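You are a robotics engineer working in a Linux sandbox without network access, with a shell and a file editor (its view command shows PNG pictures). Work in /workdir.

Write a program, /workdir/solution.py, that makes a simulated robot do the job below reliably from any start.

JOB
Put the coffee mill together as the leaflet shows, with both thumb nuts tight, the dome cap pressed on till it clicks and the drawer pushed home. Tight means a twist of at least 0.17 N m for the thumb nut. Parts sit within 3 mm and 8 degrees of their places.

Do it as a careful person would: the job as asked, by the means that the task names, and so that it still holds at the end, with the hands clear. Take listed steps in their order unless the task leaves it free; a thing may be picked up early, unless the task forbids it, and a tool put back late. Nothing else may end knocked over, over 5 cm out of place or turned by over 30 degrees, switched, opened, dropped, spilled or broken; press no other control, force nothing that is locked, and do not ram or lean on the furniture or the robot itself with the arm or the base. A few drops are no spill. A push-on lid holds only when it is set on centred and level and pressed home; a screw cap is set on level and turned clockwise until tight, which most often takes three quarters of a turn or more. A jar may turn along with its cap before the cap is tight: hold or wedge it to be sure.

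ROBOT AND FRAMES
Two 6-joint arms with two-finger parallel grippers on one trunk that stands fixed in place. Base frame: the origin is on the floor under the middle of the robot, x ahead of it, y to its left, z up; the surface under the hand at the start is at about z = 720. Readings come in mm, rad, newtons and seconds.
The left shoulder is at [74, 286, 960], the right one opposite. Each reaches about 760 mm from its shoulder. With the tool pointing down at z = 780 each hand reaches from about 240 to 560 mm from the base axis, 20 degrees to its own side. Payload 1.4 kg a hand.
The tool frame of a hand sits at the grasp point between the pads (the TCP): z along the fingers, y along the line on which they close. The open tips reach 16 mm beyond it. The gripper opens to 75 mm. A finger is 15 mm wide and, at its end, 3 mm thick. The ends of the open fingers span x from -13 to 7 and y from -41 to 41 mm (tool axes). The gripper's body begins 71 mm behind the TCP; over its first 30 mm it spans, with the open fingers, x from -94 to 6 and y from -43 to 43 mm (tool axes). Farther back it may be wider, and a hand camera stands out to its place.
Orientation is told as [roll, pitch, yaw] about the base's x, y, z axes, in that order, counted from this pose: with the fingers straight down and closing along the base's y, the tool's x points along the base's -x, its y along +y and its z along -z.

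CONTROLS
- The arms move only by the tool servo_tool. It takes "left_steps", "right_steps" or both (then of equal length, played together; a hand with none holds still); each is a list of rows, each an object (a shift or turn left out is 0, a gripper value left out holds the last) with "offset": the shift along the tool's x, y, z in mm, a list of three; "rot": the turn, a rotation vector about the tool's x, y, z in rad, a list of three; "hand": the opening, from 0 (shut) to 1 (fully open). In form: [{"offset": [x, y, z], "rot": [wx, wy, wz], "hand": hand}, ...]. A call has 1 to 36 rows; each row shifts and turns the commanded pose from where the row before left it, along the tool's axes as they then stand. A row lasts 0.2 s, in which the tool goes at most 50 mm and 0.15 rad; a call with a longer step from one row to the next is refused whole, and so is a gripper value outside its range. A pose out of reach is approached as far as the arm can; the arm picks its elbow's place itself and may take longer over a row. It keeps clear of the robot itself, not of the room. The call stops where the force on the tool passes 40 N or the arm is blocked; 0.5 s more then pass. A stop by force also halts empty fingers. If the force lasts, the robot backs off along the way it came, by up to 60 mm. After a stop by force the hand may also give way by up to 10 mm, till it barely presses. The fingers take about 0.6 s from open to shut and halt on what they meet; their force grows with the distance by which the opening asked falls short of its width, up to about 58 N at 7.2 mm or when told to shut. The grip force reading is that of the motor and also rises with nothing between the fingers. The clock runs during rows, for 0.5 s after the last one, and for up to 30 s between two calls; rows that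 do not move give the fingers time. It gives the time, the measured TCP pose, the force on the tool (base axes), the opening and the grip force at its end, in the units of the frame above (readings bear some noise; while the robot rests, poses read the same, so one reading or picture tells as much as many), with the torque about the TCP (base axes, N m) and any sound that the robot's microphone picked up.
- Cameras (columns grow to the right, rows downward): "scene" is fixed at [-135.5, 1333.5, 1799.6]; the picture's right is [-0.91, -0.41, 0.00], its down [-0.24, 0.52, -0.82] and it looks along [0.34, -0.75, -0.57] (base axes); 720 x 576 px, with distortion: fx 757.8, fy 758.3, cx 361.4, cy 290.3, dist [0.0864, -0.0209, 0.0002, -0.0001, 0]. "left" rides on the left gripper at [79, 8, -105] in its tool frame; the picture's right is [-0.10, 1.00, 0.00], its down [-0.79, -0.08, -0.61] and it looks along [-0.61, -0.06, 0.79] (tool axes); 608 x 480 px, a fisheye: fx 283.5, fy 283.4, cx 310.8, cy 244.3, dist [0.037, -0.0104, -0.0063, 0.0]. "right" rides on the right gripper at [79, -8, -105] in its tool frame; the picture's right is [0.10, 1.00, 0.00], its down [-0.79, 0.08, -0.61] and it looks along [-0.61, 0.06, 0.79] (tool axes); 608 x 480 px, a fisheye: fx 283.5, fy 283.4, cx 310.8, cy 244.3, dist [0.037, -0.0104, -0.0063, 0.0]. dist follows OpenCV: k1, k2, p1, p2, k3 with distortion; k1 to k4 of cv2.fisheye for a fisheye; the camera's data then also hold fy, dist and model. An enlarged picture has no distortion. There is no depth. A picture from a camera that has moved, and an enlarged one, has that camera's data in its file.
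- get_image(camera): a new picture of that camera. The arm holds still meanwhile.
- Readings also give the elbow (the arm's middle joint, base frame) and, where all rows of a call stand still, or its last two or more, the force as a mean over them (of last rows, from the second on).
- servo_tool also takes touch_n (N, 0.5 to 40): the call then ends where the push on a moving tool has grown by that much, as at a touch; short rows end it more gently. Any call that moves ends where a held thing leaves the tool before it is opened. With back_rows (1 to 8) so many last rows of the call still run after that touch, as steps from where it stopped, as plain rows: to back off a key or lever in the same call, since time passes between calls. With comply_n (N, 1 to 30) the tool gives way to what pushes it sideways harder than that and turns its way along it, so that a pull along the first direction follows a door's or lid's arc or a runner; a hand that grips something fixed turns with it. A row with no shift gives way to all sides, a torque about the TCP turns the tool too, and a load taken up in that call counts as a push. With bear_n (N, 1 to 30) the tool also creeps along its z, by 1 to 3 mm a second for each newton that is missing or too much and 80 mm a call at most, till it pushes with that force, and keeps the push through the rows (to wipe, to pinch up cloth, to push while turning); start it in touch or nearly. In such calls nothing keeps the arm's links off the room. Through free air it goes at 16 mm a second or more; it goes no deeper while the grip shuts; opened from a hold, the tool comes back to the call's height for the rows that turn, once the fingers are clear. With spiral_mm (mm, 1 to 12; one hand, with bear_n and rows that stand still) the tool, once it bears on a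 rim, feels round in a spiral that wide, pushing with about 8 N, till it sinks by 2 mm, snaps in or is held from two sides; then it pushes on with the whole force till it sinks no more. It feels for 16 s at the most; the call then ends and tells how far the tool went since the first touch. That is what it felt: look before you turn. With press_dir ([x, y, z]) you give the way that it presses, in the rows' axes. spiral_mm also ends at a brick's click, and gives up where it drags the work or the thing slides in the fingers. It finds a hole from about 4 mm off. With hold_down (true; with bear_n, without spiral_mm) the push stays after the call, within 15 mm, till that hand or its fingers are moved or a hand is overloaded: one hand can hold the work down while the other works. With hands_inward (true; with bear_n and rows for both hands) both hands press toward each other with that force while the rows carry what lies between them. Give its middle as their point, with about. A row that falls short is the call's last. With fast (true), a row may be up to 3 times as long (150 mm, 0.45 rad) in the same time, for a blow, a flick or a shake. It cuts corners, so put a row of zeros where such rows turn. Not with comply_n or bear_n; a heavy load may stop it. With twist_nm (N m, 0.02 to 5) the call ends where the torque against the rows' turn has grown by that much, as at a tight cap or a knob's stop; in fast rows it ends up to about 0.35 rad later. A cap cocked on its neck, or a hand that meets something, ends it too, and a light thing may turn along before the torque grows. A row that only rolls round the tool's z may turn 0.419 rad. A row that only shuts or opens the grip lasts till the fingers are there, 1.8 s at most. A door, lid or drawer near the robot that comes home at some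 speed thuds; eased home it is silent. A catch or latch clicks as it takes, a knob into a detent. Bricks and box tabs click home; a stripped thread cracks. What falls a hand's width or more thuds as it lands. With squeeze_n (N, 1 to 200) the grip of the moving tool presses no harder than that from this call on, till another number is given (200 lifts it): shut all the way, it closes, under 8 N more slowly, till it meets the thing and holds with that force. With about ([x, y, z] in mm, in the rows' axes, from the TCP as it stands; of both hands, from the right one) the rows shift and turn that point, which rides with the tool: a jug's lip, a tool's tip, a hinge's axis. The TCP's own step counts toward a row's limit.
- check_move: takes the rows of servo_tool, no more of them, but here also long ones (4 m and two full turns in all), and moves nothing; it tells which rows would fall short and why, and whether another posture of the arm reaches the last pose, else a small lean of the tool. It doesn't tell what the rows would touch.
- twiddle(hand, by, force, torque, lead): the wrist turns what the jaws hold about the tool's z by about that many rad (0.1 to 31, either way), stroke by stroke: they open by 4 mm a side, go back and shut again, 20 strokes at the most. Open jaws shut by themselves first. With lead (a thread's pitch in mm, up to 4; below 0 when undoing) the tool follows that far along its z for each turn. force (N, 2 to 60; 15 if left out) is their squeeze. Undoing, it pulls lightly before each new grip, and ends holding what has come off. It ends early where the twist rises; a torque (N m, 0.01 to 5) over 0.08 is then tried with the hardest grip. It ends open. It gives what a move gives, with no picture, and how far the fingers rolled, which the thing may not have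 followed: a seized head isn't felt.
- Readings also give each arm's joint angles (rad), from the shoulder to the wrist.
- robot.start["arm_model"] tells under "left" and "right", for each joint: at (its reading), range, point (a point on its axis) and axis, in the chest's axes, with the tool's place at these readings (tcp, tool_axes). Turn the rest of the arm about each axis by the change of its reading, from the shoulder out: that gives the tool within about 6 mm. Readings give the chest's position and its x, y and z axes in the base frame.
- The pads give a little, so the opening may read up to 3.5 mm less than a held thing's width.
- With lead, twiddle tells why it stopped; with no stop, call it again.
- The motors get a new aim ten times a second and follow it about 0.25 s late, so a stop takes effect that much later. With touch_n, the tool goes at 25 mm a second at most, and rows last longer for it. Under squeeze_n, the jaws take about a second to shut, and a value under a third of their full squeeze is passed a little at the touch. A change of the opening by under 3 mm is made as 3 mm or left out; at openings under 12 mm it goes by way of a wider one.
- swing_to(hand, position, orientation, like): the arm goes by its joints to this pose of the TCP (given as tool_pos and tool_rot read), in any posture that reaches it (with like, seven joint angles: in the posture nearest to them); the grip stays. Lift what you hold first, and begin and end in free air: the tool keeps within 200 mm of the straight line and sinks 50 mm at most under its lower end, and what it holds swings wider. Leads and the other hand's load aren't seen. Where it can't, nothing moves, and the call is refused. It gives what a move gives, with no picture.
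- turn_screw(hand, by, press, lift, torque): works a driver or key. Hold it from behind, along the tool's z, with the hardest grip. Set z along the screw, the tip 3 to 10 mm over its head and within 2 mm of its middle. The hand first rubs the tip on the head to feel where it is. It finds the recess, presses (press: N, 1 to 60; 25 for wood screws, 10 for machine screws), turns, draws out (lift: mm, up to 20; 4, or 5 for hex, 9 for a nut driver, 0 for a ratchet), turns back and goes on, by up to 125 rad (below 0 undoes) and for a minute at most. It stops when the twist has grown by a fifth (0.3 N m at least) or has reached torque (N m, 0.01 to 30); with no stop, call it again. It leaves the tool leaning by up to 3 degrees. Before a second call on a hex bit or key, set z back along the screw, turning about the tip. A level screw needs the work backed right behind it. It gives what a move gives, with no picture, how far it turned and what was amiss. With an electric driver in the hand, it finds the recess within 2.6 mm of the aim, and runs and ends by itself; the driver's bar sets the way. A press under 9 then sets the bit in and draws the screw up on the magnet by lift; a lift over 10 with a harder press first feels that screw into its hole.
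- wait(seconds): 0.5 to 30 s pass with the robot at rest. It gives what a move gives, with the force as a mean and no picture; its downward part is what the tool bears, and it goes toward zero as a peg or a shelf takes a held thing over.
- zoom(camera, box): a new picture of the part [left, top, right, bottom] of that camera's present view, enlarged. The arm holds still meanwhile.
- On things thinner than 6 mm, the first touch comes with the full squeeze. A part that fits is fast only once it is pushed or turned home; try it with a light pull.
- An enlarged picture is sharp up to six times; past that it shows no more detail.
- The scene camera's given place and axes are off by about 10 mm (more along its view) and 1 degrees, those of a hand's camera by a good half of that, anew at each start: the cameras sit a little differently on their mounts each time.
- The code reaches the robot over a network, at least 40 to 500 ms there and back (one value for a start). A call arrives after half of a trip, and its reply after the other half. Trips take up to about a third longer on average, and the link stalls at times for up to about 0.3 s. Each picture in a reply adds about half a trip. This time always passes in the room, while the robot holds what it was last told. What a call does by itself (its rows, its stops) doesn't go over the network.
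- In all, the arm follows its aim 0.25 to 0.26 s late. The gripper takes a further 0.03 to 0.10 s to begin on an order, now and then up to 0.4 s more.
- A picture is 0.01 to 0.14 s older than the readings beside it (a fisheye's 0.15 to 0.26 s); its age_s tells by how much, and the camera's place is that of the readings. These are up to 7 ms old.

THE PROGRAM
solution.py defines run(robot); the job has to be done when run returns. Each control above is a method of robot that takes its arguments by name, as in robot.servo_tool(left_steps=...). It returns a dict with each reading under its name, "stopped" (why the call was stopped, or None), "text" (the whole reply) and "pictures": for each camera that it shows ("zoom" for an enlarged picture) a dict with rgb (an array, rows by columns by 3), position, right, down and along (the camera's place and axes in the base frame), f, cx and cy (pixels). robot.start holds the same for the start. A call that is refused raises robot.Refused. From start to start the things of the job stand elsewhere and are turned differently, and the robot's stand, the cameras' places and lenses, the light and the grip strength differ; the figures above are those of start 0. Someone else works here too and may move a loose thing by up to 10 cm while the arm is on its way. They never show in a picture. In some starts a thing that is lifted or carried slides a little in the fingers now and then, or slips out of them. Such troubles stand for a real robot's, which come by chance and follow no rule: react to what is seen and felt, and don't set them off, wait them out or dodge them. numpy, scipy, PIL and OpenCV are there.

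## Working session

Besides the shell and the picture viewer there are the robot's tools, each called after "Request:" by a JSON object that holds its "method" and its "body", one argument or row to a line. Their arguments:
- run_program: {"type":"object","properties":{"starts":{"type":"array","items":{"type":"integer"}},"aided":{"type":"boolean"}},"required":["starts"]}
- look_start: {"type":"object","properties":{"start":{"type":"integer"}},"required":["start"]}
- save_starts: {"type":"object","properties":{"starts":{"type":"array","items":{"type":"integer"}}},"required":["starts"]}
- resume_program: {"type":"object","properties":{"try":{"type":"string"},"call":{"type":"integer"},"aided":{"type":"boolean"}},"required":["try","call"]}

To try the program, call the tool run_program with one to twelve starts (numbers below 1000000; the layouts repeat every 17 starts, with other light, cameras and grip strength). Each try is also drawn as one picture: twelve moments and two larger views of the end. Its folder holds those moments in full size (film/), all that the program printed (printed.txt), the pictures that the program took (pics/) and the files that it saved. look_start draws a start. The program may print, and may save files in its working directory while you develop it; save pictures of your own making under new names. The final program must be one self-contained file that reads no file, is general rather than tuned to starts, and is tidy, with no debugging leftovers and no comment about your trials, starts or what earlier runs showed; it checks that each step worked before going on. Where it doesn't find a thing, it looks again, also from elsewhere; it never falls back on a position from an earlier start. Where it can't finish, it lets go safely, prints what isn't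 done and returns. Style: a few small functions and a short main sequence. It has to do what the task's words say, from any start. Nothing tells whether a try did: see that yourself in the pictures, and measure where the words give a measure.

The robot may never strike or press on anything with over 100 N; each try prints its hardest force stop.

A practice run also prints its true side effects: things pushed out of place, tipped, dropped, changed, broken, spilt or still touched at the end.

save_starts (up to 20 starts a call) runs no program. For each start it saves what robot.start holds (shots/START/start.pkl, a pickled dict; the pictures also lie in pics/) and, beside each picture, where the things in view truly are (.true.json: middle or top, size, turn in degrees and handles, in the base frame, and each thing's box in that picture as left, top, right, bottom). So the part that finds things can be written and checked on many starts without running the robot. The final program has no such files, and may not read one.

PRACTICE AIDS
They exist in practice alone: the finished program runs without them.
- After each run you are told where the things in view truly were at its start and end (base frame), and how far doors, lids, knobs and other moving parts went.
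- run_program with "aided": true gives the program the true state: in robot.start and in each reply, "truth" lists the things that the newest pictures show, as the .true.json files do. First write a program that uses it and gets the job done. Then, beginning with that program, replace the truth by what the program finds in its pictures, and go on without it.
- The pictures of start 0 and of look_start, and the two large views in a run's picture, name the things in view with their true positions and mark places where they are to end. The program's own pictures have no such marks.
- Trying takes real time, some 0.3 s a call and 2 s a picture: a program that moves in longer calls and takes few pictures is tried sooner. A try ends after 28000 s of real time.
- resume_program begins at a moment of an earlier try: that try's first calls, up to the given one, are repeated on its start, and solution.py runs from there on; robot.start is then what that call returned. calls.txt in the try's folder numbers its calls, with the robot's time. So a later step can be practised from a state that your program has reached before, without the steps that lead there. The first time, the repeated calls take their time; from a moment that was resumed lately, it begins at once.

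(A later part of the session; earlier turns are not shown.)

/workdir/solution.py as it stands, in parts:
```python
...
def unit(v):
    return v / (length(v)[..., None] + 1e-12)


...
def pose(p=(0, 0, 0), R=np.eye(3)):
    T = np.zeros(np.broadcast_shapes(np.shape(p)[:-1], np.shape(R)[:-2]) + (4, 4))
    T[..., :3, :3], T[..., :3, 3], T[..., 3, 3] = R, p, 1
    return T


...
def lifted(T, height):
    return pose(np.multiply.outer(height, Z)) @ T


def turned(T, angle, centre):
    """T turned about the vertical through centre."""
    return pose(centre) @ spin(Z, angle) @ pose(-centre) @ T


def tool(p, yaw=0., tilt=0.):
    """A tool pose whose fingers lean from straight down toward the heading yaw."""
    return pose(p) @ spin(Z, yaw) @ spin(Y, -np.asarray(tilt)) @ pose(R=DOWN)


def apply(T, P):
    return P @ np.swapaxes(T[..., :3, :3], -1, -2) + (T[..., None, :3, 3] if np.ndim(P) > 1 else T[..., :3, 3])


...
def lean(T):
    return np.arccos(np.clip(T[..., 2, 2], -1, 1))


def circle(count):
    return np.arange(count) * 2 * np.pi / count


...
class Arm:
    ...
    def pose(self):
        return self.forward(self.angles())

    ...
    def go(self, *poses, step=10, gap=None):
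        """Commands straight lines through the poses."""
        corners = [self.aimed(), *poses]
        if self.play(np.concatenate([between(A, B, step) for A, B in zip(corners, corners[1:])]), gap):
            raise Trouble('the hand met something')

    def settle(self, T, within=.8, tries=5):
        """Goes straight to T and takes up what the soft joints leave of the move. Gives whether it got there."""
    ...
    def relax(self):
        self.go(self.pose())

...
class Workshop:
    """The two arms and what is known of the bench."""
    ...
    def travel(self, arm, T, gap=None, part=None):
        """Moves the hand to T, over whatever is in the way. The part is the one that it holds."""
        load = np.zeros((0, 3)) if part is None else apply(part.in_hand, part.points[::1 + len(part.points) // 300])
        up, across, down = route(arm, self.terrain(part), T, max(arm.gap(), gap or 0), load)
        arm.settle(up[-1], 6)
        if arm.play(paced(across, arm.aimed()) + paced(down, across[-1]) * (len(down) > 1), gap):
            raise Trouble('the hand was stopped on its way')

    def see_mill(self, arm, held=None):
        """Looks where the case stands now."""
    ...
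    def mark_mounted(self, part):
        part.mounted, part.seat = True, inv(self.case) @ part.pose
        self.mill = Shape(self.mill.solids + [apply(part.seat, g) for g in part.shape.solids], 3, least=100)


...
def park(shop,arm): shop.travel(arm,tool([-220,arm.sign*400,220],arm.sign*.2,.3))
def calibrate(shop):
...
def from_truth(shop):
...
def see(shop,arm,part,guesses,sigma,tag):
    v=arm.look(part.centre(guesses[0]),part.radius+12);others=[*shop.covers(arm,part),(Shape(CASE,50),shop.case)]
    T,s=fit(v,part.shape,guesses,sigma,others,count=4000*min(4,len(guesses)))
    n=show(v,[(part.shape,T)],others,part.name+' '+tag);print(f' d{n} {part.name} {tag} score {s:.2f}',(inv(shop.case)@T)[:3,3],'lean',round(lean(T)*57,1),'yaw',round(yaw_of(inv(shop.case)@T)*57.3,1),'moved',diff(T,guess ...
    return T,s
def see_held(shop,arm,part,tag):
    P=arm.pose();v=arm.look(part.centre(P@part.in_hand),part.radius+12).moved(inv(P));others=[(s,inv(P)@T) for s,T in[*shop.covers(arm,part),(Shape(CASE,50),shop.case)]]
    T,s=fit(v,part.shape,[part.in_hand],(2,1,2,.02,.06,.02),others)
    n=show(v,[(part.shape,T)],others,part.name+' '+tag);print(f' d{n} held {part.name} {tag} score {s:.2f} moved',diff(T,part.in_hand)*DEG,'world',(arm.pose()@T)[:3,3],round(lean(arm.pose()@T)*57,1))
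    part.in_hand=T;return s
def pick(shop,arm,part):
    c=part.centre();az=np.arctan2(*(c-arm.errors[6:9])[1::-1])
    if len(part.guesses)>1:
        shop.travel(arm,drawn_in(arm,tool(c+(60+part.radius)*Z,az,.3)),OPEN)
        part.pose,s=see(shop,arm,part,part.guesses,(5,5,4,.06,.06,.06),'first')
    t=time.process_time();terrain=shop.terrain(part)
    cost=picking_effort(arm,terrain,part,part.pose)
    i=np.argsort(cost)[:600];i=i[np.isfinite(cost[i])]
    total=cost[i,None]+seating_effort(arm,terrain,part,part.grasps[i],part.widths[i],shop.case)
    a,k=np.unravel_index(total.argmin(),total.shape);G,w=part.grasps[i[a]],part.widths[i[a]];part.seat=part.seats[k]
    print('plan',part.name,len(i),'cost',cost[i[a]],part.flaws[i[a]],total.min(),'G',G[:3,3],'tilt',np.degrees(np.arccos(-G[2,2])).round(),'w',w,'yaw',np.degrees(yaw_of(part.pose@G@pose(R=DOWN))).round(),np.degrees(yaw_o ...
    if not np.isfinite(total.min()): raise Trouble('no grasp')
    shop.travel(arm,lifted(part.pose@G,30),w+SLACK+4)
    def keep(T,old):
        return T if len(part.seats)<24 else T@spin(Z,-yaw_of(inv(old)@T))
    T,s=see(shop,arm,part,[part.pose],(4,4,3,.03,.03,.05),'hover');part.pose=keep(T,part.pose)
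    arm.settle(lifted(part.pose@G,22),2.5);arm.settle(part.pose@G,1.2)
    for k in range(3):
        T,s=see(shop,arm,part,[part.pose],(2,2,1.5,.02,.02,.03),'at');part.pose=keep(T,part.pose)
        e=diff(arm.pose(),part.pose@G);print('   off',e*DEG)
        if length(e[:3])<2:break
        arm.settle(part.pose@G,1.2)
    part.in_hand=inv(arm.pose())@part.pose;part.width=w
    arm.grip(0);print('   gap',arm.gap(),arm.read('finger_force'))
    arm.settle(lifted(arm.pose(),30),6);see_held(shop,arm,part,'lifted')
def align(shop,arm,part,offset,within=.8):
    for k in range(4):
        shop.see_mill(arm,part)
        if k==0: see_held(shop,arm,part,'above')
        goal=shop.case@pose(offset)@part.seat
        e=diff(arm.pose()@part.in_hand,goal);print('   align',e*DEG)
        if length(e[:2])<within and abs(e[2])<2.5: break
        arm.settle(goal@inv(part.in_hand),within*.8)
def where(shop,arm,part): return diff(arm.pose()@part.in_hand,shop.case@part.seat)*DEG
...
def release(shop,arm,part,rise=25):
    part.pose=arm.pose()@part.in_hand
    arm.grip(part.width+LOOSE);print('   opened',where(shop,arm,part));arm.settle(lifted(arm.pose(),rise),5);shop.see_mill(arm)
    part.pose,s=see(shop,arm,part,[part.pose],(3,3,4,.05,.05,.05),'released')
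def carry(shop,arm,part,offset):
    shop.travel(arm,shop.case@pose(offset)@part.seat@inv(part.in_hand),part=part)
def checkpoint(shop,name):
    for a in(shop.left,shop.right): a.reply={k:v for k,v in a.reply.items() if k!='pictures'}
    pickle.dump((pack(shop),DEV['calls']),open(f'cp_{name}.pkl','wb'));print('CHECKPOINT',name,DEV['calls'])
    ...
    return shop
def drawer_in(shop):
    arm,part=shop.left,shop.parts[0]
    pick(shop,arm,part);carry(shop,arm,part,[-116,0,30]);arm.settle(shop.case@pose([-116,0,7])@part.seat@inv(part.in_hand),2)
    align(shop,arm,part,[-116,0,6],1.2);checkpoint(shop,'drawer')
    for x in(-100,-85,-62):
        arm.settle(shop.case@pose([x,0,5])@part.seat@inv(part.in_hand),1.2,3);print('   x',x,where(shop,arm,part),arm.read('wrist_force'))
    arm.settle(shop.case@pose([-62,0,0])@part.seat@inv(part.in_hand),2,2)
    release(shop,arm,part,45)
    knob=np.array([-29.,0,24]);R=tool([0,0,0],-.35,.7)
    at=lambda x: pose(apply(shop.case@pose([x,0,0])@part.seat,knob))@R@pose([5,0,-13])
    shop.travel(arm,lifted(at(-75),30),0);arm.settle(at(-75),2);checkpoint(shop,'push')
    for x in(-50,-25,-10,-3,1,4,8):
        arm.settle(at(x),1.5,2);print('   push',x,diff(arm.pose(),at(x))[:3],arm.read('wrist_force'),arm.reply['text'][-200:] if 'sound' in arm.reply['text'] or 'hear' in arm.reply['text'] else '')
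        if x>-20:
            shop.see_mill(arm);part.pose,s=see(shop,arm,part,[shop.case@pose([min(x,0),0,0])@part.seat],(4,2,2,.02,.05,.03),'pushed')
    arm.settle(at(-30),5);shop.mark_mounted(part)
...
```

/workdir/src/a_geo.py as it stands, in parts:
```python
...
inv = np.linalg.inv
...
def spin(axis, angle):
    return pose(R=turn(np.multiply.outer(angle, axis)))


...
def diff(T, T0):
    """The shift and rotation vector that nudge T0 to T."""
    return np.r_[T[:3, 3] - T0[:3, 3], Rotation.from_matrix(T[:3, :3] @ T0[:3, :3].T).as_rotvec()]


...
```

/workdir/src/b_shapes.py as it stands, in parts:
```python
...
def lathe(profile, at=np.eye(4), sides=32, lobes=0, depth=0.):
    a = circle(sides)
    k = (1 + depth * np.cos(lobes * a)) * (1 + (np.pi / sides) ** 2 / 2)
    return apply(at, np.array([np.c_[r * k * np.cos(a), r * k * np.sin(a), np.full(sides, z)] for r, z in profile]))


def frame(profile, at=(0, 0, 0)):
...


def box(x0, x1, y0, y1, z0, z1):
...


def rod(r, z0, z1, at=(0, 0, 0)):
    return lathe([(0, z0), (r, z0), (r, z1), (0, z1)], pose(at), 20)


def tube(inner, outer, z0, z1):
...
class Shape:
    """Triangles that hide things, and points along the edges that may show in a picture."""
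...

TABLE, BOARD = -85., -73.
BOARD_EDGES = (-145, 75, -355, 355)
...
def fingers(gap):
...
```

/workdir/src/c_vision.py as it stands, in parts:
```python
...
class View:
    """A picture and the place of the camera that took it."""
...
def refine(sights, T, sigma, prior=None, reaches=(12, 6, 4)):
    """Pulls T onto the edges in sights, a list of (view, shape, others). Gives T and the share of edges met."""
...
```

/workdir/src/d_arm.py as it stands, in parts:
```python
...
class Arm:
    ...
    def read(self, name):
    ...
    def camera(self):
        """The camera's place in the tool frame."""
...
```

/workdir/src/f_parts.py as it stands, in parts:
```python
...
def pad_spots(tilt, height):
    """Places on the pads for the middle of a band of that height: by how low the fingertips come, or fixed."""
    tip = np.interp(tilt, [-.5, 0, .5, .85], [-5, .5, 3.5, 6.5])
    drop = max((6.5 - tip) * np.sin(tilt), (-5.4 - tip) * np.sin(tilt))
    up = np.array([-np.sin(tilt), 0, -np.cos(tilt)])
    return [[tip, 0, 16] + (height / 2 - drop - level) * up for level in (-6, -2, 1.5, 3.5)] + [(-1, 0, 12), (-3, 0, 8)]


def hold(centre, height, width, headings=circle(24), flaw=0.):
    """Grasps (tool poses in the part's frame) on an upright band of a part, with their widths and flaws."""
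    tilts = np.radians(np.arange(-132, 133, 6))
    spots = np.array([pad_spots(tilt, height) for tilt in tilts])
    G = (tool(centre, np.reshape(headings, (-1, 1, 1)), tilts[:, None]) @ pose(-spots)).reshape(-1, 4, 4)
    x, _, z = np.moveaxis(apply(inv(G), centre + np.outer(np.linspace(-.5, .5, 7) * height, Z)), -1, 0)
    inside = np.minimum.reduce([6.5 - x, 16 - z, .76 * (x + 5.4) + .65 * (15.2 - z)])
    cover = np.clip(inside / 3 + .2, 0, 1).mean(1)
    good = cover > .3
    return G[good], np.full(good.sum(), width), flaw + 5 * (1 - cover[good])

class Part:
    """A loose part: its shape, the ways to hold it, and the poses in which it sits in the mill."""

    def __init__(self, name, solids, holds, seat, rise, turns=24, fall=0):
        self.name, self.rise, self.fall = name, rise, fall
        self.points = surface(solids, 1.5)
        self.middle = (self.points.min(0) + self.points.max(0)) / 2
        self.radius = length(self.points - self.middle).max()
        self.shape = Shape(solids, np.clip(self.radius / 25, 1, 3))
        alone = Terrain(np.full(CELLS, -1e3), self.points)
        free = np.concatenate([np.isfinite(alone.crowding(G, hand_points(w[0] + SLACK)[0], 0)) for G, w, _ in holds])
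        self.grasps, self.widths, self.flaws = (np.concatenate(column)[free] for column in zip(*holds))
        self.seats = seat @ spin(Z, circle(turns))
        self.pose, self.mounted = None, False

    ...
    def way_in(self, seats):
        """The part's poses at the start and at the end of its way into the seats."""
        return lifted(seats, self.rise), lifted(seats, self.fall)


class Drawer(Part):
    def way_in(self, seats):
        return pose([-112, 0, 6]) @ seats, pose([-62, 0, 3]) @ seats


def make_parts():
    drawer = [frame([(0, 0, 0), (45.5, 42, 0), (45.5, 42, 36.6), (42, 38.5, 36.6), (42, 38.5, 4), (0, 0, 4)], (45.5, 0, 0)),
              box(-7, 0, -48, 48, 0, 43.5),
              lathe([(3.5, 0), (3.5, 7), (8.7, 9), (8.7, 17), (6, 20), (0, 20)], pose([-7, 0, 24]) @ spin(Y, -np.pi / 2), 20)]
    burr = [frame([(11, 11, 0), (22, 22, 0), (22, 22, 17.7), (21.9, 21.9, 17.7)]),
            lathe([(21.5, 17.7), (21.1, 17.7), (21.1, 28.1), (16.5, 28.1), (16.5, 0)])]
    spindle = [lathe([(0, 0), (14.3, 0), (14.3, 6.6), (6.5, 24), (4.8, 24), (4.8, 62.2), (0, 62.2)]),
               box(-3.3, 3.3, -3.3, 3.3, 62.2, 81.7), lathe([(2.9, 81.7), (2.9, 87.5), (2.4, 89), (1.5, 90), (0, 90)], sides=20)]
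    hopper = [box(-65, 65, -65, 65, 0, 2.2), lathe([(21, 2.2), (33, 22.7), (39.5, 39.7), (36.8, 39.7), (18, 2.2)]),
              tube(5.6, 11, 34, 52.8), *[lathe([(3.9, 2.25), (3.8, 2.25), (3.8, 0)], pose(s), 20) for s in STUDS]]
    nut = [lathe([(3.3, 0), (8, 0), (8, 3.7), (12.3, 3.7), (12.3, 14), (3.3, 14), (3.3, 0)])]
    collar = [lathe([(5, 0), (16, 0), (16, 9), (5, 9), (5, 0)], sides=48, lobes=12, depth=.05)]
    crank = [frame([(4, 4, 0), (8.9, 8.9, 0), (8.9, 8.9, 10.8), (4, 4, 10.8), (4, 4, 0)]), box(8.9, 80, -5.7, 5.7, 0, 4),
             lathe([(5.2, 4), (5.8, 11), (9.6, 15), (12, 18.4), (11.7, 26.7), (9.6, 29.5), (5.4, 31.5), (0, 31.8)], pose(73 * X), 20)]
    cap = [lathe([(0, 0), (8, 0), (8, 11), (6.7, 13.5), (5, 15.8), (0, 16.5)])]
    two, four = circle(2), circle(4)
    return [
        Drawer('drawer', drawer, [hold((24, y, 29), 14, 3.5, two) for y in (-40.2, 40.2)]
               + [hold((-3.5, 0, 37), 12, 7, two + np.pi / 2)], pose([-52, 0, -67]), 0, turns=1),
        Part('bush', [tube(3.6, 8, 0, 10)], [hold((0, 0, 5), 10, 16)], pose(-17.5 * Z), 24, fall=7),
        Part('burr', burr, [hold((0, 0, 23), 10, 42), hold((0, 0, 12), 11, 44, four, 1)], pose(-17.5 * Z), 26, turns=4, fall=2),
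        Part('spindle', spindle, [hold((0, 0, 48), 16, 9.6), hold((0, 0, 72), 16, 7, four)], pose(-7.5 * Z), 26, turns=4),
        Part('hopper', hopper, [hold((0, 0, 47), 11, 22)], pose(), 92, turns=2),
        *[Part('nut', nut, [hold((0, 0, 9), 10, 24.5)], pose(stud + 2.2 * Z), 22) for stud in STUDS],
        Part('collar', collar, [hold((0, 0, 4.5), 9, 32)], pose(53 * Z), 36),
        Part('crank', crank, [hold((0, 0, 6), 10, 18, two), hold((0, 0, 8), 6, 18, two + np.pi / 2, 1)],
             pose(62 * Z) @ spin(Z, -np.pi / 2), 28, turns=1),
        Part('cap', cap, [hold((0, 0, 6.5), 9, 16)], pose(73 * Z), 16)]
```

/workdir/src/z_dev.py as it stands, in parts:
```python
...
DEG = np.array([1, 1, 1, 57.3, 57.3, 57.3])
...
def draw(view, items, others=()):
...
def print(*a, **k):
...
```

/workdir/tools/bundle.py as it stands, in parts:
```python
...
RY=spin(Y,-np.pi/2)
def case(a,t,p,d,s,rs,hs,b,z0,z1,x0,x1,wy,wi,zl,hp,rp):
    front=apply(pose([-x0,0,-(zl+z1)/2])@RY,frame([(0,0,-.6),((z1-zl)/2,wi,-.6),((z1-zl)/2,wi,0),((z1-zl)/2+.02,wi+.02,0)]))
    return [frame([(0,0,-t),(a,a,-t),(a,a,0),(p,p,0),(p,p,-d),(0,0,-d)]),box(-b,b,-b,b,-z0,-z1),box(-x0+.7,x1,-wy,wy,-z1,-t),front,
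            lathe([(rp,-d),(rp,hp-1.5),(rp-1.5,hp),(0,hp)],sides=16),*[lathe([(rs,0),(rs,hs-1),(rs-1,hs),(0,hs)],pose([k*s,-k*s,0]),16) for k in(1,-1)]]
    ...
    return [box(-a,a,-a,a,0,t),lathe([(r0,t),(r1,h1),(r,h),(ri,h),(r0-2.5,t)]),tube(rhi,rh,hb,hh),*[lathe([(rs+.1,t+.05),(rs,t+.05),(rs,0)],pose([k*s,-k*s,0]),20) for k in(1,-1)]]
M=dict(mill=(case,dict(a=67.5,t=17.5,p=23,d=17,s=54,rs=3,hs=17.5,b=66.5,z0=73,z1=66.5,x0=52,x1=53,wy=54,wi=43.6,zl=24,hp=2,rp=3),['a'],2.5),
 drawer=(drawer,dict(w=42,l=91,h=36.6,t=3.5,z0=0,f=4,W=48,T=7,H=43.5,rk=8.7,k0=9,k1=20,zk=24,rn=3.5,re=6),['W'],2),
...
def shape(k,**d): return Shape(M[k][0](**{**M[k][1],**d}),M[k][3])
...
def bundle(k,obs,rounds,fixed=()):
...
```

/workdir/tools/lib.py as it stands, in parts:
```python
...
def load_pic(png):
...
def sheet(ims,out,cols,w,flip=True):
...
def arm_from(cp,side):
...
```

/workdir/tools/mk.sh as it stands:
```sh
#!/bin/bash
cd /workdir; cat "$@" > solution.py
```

View /workdir/v/b.png

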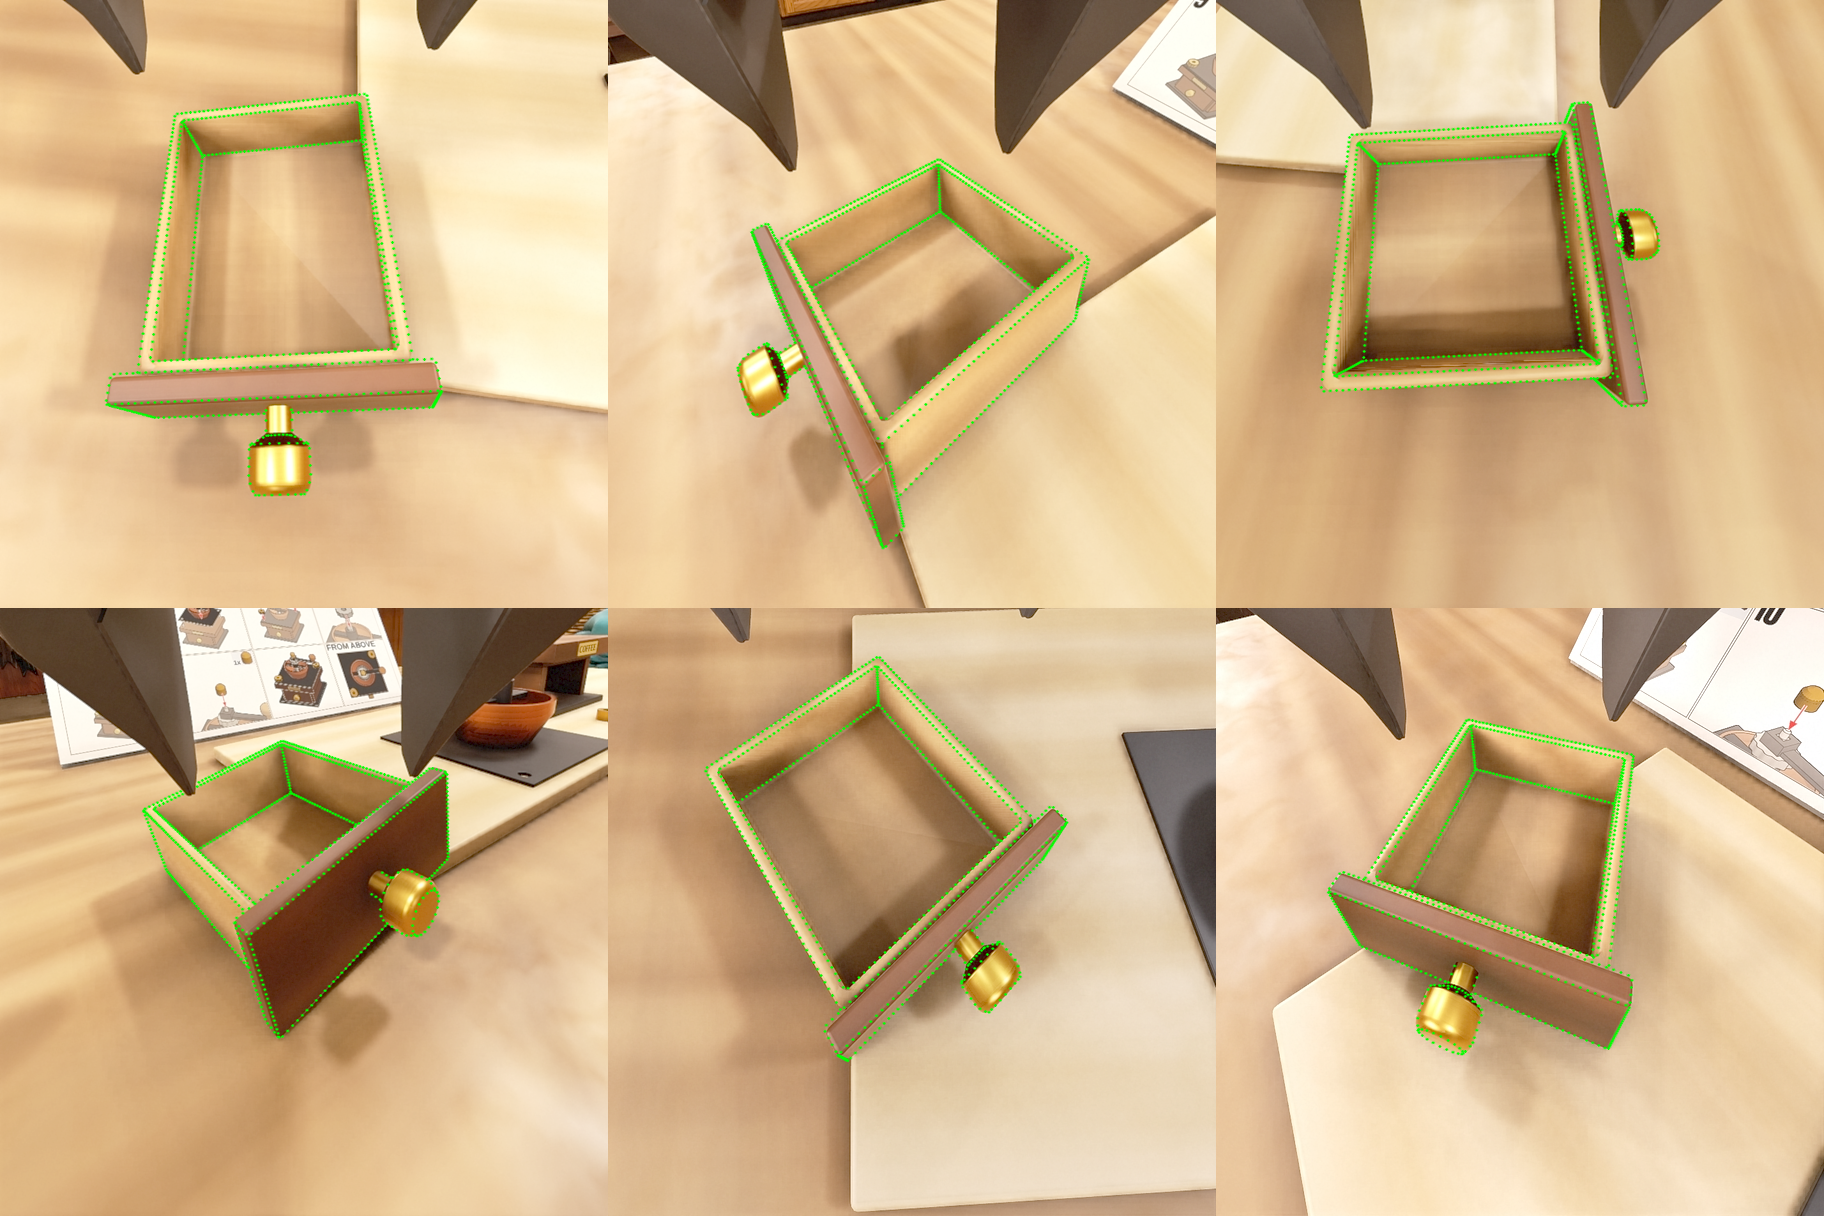

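```bash
cd /workdir; export OMP_NUM_THREADS=1; python3 - <<'EOF'
p='/workdir/tools/bundle.py';s=open(p).read()
s=s.replace("def case(a,t,p,d,s,rs,hs,b,z0,z1,x0,x1,wy,wi,zl,hp,rp):","def case(a,t,p,d,s,rs,hs,b,z0,z1,x0,x1,wy,wi,zl,hp,rp,lw,l0,l1):")
s=s.replace("frame([(0,0,-.6),((z1-zl)/2,wi,-.6),((z1-zl)/2,wi,0),((z1-zl)/2+.02,wi+.02,0)])","frame([((z1-zl)/2+.02,wi+.02,0),((z1-zl)/2,wi,0),((z1-zl)/2,wi,-.3)])")
s=s.replace("box(-x0+.7,x1,-wy,wy,-z1,-t),front,","box(-x0+.1,x1,-wy,wy,-z1,-t),front,box(-a-.3,-a,-lw,lw,-l1,-l0),")
s=s.replace("hp=2,rp=3)","hp=2,rp=3,lw=21,l0=2,l1=15.5)")
open(p,'w').write(s)
EOF
python3 tools/bundle.py mill 6 6 '013*/o*mill_zoom.pkl'; cp v/a.png v/b.png
cat > /tmp/k.py <<'EOF'
__name__='x';exec(open('/workdir/tools/bundle.py').read())
ims=[]
for st in(12,5):
    d=pickle.load(open(f'/workdir/runs/011_start{st}/cp_drawer.pkl','rb'));a=arm_from(f'/workdir/runs/011_start{st}/cp_drawer.pkl','left');H=d[0]['parts'][0]['in_hand']
    z=[f for f in sorted(glob.glob(f'/workdir/runs/011_start{st}/pics/*zoom.png'))][8 if st==12 else 7]
    v=View(load_pic(z),a.camera());oth=[(Shape(fingers(3.2),50),np.eye(4))];S=shape('drawer')
    print(z,H[:3,1],H[:3,3])
    for dy in(-.06,0,.06):
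        T,s=refine([(v,S,oth)],H@spin(Z,dy),(3,3,3,.05,.05,.05),reaches=(18,12,6,4));print(dy,s,diff(inv(H)@T,np.eye(4))*DEG);ims.append(draw(v,[(S,T)],oth,.5))
sheet(ims,'/workdir/v/a.png',3,608)
EOF
python3 /tmp/k.py
```

```text
mill {'a': 67.5, 't': 17.64, 'p': 23.08, 'd': 17.38, 's': 54.13, 'rs': 2.85, 'hs': 17.14, 'b': 67.22, 'z0': 73.29, 'z1': 66.59, 'x0': 52.44, 'x1': 52.68, 'wy': 54.27, 'wi': 43.76, 'zl': 23.71, 'hp': 2.28, 'rp': 2.98, 'lw': 21.11, 'l0': 2.87, 'l1': 14.98}
 scores 0.77 0.79 0.77 0.76 0.81 0.84 0.78 0.74 0.78 0.80 0.74 0.82 0.85 0.77 0.81 0.80 0.76 0.81 0.79 0.84 0.77 0.81 0.81 0.79 0.81 0.78 0.83 0.78
/workdir/runs/011_start12/pics/060_zoom.png [ 0.01  1.   -0.01] [ 35.8  -40.2   19.41]
-0.06 0.7769760936118401 [-0.44 -0.06  0.34 -0.34  1.27 -0.58]
0 0.7768371072913165 [-0.44 -0.06  0.35 -0.33  1.26 -0.56]
0.06 0.7771892638554273 [-0.47 -0.04  0.36 -0.31  1.27 -0.49]
/workdir/runs/011_start5/pics/058_zoom.png [-0.    1.   -0.01] [ 35.42 -39.98  19.09]
-0.06 0.7380914695373095 [ 0.53 -0.39 -0.36 -0.57  1.21 -0.62]
0 0.7380324850964077 [ 0.52 -0.38 -0.36 -0.57  1.22 -0.61]
0.06 0.7380356365886375 [ 0.48 -0.37 -0.33 -0.54  1.22 -0.57]
```

View /workdir/v/a.png

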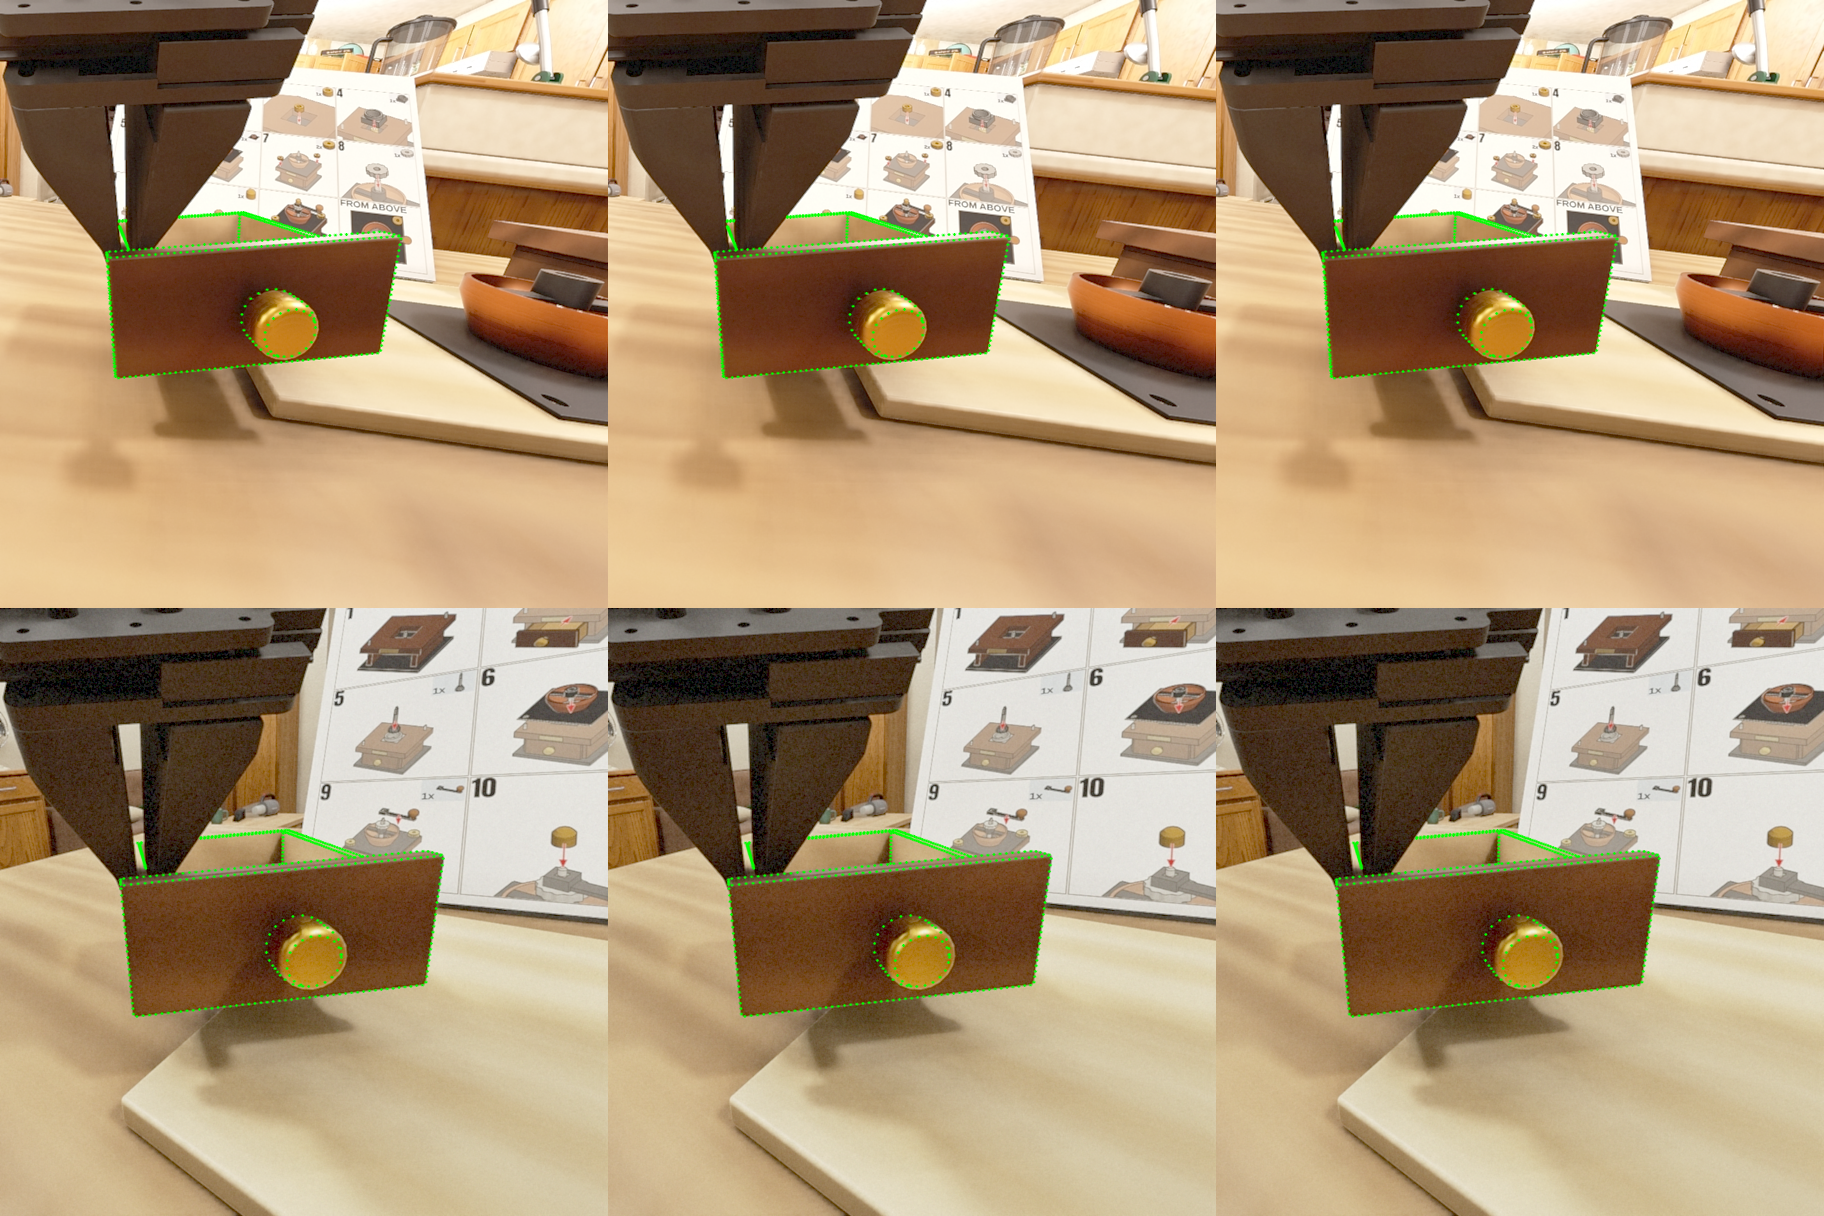

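```bash
cd /workdir; python3 - <<'EOF'
p='/workdir/src/b_shapes.py';s=open(p).read()
a=s.index('TABLE, BOARD =');b=s.index('BENCH =')
s=s[:a]+'''TABLE, BOARD = -85.3, -73.3
BOARD_EDGES = (-145, 75, -355, 355)
STUDS = np.array([[54.15, -54.15, 0.], [-54.15, 54.15, 0.]])
FRONT = spin(Y, -np.pi / 2)
CASE = [frame([(0, 0, -17.6), (67.5, 67.5, -17.6), (67.5, 67.5, 0), (23.1, 23.1, 0), (23.1, 23.1, -17.4), (0, 0, -17.4)]),
        box(-67.25, 67.25, -67.25, 67.25, BOARD, -66.6), box(-52.3, 52.7, -54.3, 54.3, -66.6, -17.6),
        apply(pose([-52.4, 0, -45.15]) @ FRONT, frame([(21.47, 43.8, 0), (21.45, 43.78, 0), (21.45, 43.78, -.3)])),
        box(-67.8, -67.5, -21.1, 21.1, -15, -2.9), lathe([(3, -17.4), (3, .8), (1.5, 2.3), (0, 2.3)], sides=16),
        *[lathe([(2.85, 0), (2.85, 16.2), (1.85, 17.2), (0, 17.2)], pose(stud), 16) for stud in STUDS]]
'''+s[b:]
s=s.replace('''def rod(r, z0, z1, at=(0, 0, 0)):
    return lathe([(0, z0), (r, z0), (r, z1), (0, z1)], pose(at), 20)''','''def rod(r, z0, z1, at):
    return lathe([(0, z0), (r, z0), (r, z1), (0, z1)], pose(at), 20)''')
open(p,'w').write(s)
p='/workdir/src/f_parts.py';s=open(p).read()
a=s.index('    drawer = [');b=s.index('    burr = [')
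s=s[:a]+'''    drawer = [frame([(0, 0, .4), (46.1, 42.2, .4), (46.1, 42.2, 37.2), (42.5, 38.6, 37.2), (42.5, 38.6, 4.3), (0, 0, 4.3)], (46.1, 0, 0)),
              box(-7, 0, -48, 48, 0, 43.4),
              lathe([(3.9, 0), (3.9, 7), (8.8, 9), (8.8, 16.3), (7.2, 19.3), (0, 19.3)], pose([-7, 0, 23.8]) @ FRONT, 20)]
'''+s[b:]
a=s.index('    hopper = [');b=s.index('    nut = [')
s=s[:a]+'''    hopper = [box(-65, 65, -65, 65, 0, 2.3), lathe([(21.9, 2.3), (31.5, 22.7), (40, 39.8), (36.8, 39.8), (19.4, 2.3)]),
              tube(5.6, 11, 34, 52.8), *[lathe([(4.2, 2.35), (4.1, 2.35), (4.1, 0)], pose(s), 20) for s in STUDS]]
'''+s[b:]
a=s.index('    return [\n        Drawer')
s=s[:a]+'''    return [
        Drawer('drawer', drawer, [hold((22, y, 29), 14, 3.6, two) for y in (-40.4, 40.4)]
               + [hold((-3.5, 0, 37), 12, 7, two + np.pi / 2)], pose([-52.4, 0, -66.8]), [], turns=1),
        Part('bush', [tube(3.6, 8, 0, 10)], [hold((0, 0, 5), 10, 16)], pose(-17.4 * Z), [24], fall=7),
        Part('burr', burr, [hold((0, 0, 23), 10, 42), hold((0, 0, 12), 11, 44, four, 1)], pose(-17.4 * Z), [24], turns=4, fall=2),
        Part('spindle', spindle, [hold((0, 0, 48), 16, 9.6), hold((0, 0, 72), 16, 7, four)], pose(-7.4 * Z), [23], turns=4),
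        Part('hopper', hopper, [hold((0, 0, 47), 11, 22)], pose(), [90, 54, 22], turns=2),
        *[Part('nut', nut, [hold((0, 0, 9), 10, 24.5)], pose(stud + 2.3 * Z), [20]) for stud in STUDS],
        Part('collar', collar, [hold((0, 0, 4.5), 9, 32)], pose(53 * Z), [34], turns=12),
        Part('crank', crank, [hold((0, 0, 6), 10, 18, two), hold((0, 0, 8), 6, 18, two + np.pi / 2, 1)],
             pose(62 * Z) @ spin(Z, -np.pi / 2), [25], turns=1),
        Part('cap', cap, [hold((0, 0, 6.5), 9, 16)], pose(73 * Z), [14])]
'''
s=s.replace("seat, rise, turns=24, fall=0):\n        self.name, self.rise, self.fall = name, rise, fall","seat, halts, turns=24, fall=0):\n        self.name, self.halts, self.fall = name, halts, fall")
s=s.replace("lifted(seats, self.rise)","lifted(seats, self.halts[0])")
s=s.replace("return pose([-112, 0, 6]) @ seats, pose([-62, 0, 3]) @ seats","return pose([-116, 0, 30]) @ seats, pose([-74, 0, 0]) @ seats")
open(p,'w').write(s)
p='/workdir/old/x6.py';s=open(p).read()
s=s[:s.index('def drawer_in')]
s=s.replace("total=cost[i,None]+seating","total=cost[i,None]+(4*(np.pi-lean(part.grasps[i]))**2*(part.name=='drawer'))[:,None]+seating")
s=s.replace("goal=shop.case@pose(offset)@part.seat\n","goal=shop.case@pose(offset)@part.seat@extra\n").replace("def align(shop,arm,part,offset,within=.8):","def align(shop,arm,part,offset,within=.8,extra=np.eye(4)):")
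s+='''
def at(shop,part,offset): return shop.case@pose(offset)@part.seat@inv(part.in_hand)
def drawer_in(shop):
    arm,part=shop.left,shop.parts[0]
    pick(shop,arm,part);carry(shop,arm,part,[-116,0,25]);shop.see_mill(arm,part);see_held(shop,arm,part,'above')
    nose=pose([92,0,0])@spin(Y,.04)@pose([-92,0,0])
    p=lambda x,z: shop.case@pose([x,0,z])@part.seat@nose@inv(part.in_hand)
    arm.settle(p(-116,5),1.5);arm.go(p(-100,5));align(shop,arm,part,[-100,0,3],.8,nose);checkpoint(shop,'drawer')
    arm.go(p(-100,-7));print('   ledge',where(shop,arm,part))
    for x in(-86,-74):
        arm.go(p(x,-6),step=4);print('   x',x,where(shop,arm,part),arm.read('wrist_force'));shop.see_mill(arm,part);print('    ->',where(shop,arm,part))
    arm.relax();release(shop,arm,part,45)
    R=tool([0,0,0],-.2,.8);knob=np.array([-21.,0,23.8])
    grip=lambda T: pose(apply(T,knob))@R@pose([-1,0,-10])
    shop.travel(arm,lifted(grip(part.pose),30),32)
    part.pose,s=see(shop,arm,part,[part.pose],(3,3,3,.03,.03,.03),'knob')
    arm.settle(grip(part.pose),1.5);checkpoint(shop,'push')
    arm.grip(14);part.in_hand=inv(arm.pose())@part.pose
    for x in(-40,-8,3,6):
        arm.go(grip(shop.case@pose([x,0,0])@part.seat),step=6);print('   push',x,where(shop,arm,part),arm.read('wrist_force'))
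        if x>-20:
            shop.see_mill(arm,part);part.pose,s=see(shop,arm,part,[shop.case@pose([min(x,0),0,0])@part.seat],(4,2,2,.02,.05,.03),'pushed')
    arm.relax();arm.grip(32);arm.go(pose([-30,0,10])@arm.pose());arm.settle(lifted(arm.pose(),40),5)
    shop.see_mill(arm,part);part.pose,s=see(shop,arm,part,[shop.case@part.seat],(4,2,2,.02,.05,.03),'home');shop.mark_mounted(part)
def lower(shop,arm,part,goal,twist=0):
    height=lambda:where(shop,arm,part)[2]
    radial=unit((shop.case[:3,3]-arm.errors[6:9])*[1,1,0]);side=np.cross(Z,radial);r=0
    while True:
        h=height();z=max(h-18,goal-10 if goal==0 else goal-4);T=at(shop,part,z*Z)
        if r: arm.go(*[pose(r*(np.sin(a)*radial+2*(np.cos(a))*side))@turned(T,twist*r*np.sin(2*a),shop.case[:3,3]) for a in circle(8)],T,step=5)
        else: arm.go(T,step=4)
        print('   lower r',r,where(shop,arm,part),arm.read('wrist_force'))
        if height()<goal+2.5: return True
        r=0 if h-height()>6 else r+1
        if r>3: return False
def simple(shop,arm,part,twist=0):
    pick(shop,arm,part);carry(shop,arm,part,(part.halts[0]+8)*Z);insert(shop,arm,part,twist)
def insert(shop,arm,part,twist=0):
    for k,h in enumerate(part.halts):
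        if k: lower(shop,arm,part,h)
        align(shop,arm,part,h*Z,3 if h>80 else .8)
    checkpoint(shop,part.name)
    ok=lower(shop,arm,part,0,twist)
    arm.relax();print('   relaxed',ok,where(shop,arm,part));see_held(shop,arm,part,'in')
    release(shop,arm,part);shop.mark_mounted(part)
'''
open(p,'w').write(s)
EOF
cat > /tmp/m.py <<'EOF'
def run(robot):
    shop=Workshop(robot);calibrate(shop);from_truth(shop);checkpoint(shop,'cal')
    try: drawer_in(shop)
    except Trouble as e: print('TROUBLE',e)
    park(shop,shop.left)
    for part in shop.parts[1:4]: simple(shop,shop.right,part,.02*(part.name=='burr'))
    park(shop,shop.right);checkpoint(shop,'prehopper')
    simple(shop,shop.left,shop.parts[4],.012)
    park(shop,shop.left);checkpoint(shop,'end')
EOF
tools/mk.sh src/[a-g]_*.py src/z_dev.py old/x6.py /tmp/m.py; cd /tmp; python3 -c "
exec(open('/workdir/solution.py').read());make_parts()"
```

```text
(no output)
```

Request:
{"method": "run_program", "body": {
  "starts": [5,12],
  "aided": true
}}

```text
start 5: the program crashed; ended at 150 s after 94 calls; force stops 0; side effects: cm bush is still touched; picture: runs/014_start5/film.png
truly, at the start (base frame, mm): brass bush middle [389.0, -94.0, 725.0], turned -6.0 degrees; ring burr middle [646.0, -291.0, 746.0], turned -40.0 degrees; burr spindle middle [575.0, -205.0, 777.0], turned -174.0 degrees; bean hopper middle [515.0, 98.0, 758.0], turned -90.0 degrees; notched collar middle [484.0, -349.0, 736.0], turned -157.0 degrees; mill crank middle [468.0, -266.0, 747.0], turned -90.0 degrees; grounds drawer middle [513.0, 284.0, 754.0], turned -42.0 degrees; thumb nut middle [514.0, -168.0, 739.0], turned -40.0 degrees; thumb nut middle [405.0, -257.0, 727.0], turned -135.0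 degrees; dome cap middle [404.0, -325.0, 728.0], turned -156.0 degrees; coffee mill case middle [585.0, -65.0, 777.0], turned -90.0 degrees; mill board middle [550.0, -65.0, 726.0], turned -90.0 degrees
truly, at the end (base frame, mm): brass bush middle [589.0, -65.0, 823.0], turned 15.0 degrees; ring burr middle [646.0, -291.0, 746.0], turned -40.0 degrees; burr spindle middle [575.0, -205.0, 777.0], turned -174.0 degrees; bean hopper middle [515.0, 98.0, 758.0], turned -90.0 degrees; notched collar middle [484.0, -349.0, 736.0], turned -157.0 degrees; mill crank middle [468.0, -266.0, 747.0], turned -90.0 degrees; grounds drawer middle [508.0, -79.0, 758.0], turned -84.0 degrees; thumb nut middle [514.0, -168.0, 739.0], turned -40.0 degrees; thumb nut middle [405.0, -257.0, 727.0], turned -135.0 degrees; dome cap middle [404.0, -325.0, 728.0], turned -156.0 degrees; coffee mill case middle [616.0, -70.0, 777.0], turned -84.0 degrees; mill board middle [550.0, -65.0, 726.0], turned -90.0 degrees; coffee mill leaflet middle [815.0, 146.0, 853.0], turned -80.0 degrees
Traceback (most recent call last):
  File "solution.py", line 953, in run
    for part in shop.parts[1:4]: simple(shop,shop.right,part,.02*(part.name=='burr'))
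                                 ~~~~~~^^^^^^^^^^^^^^^^^^^^^^^^^^^^^^^^^^^^^^^^^^^^^^
  File "solution.py", line 939, in simple
    pick(shop,arm,part);carry(shop,arm,part,(part.halts[0]+8)*Z);insert(shop,arm,part,twist)
                                                                 ~~~~~~^^^^^^^^^^^^^^^^^^^^^
  File "solution.py", line 943, in insert
    align(shop,arm,part,h*Z,3 if h>80 else .8)
    ~~~~~^^^^^^^^^^^^^^^^^^^^^^^^^^^^^^^^^^^^^
  File "solution.py", line 874, in align
    shop.see_mill(arm,part)
    ~~~~~~~~~~~~~^^^^^^^^^^
  File "solution.py", line 771, in see_mill
    raise Trouble('the case is not where it was')
<run_path>.Trouble: the case is not where it was

start 12: the program crashed; ended at 153 s after 105 calls; force stops 0; side effects: none; picture: runs/014_start12/film.png
truly, at the start (base frame, mm): brass bush middle [434.0, 7.0, 737.0], turned 138.0 degrees; ring burr middle [474.0, -340.0, 746.0], turned -94.0 degrees; burr spindle middle [468.0, -271.0, 777.0], turned -10.0 degrees; bean hopper middle [465.0, 148.0, 758.0], turned -90.0 degrees; notched collar middle [395.0, -323.0, 736.0], turned -176.0 degrees; mill crank middle [554.0, -159.0, 747.0], turned 144.0 degrees; grounds drawer middle [417.0, 373.0, 749.0], turned -83.0 degrees; thumb nut middle [325.0, -191.0, 727.0], turned 23.0 degrees; thumb nut middle [428.0, -202.0, 739.0], turned 120.0 degrees; dome cap middle [359.0, -251.0, 728.0], turned -24.0 degrees; coffee mill case middle [535.0, -15.0, 777.0], turned -90.0 degrees; mill board middle [500.0, -15.0, 726.0], turned -90.0 degrees
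truly, at the end (base frame, mm): brass bush middle [442.0, 8.0, 737.0], turned 136.0 degrees; ring burr middle [475.0, -340.0, 746.0], turned -94.0 degrees; burr spindle middle [469.0, -271.0, 777.0], turned -10.0 degrees; bean hopper middle [466.0, 148.0, 758.0], turned -90.0 degrees; notched collar middle [396.0, -323.0, 736.0], turned -176.0 degrees; mill crank middle [555.0, -159.0, 747.0], turned 144.0 degrees; grounds drawer middle [393.0, -15.0, 755.0], turned -104.0 degrees; thumb nut middle [325.0, -191.0, 727.0], turned 23.0 degrees; thumb nut middle [429.0, -202.0, 739.0], turned 120.0 degrees; dome cap middle [359.0, -251.0, 728.0], turned -24.0 degrees; coffee mill case middle [554.0, -17.0, 777.0], turned -93.0 degrees; mill board middle [501.0, -15.0, 726.0], turned -90.0 degrees; coffee mill leaflet middle [755.0, 243.0, 853.0], turned -93.0 degrees
Traceback (most recent call last):
  File "solution.py", line 953, in run
    for part in shop.parts[1:4]: simple(shop,shop.right,part,.02*(part.name=='burr'))
                                 ~~~~~~^^^^^^^^^^^^^^^^^^^^^^^^^^^^^^^^^^^^^^^^^^^^^^
  File "solution.py", line 939, in simple
    pick(shop,arm,part);carry(shop,arm,part,(part.halts[0]+8)*Z);insert(shop,arm,part,twist)
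                        ~~~~~^^^^^^^^^^^^^^^^^^^^^^^^^^^^^^^^^^^
  File "solution.py", line 888, in carry
    shop.travel(arm,shop.case@pose(offset)@part.seat@inv(part.in_hand),part=part)
    ~~~~~~~~~~~^^^^^^^^^^^^^^^^^^^^^^^^^^^^^^^^^^^^^^^^^^^^^^^^^^^^^^^^^^^^^^^^^^
  File "solution.py", line 758, in travel
    arm.settle(up[-1], 6)
    ~~~~~~~~~~^^^^^^^^^^^
  File "solution.py", line 463, in settle
    self.go(T)
    ~~~~~~~^^^
  File "solution.py", line 458, in go
    raise Trouble('the hand met something')
<run_path>.Trouble: the hand met something
```

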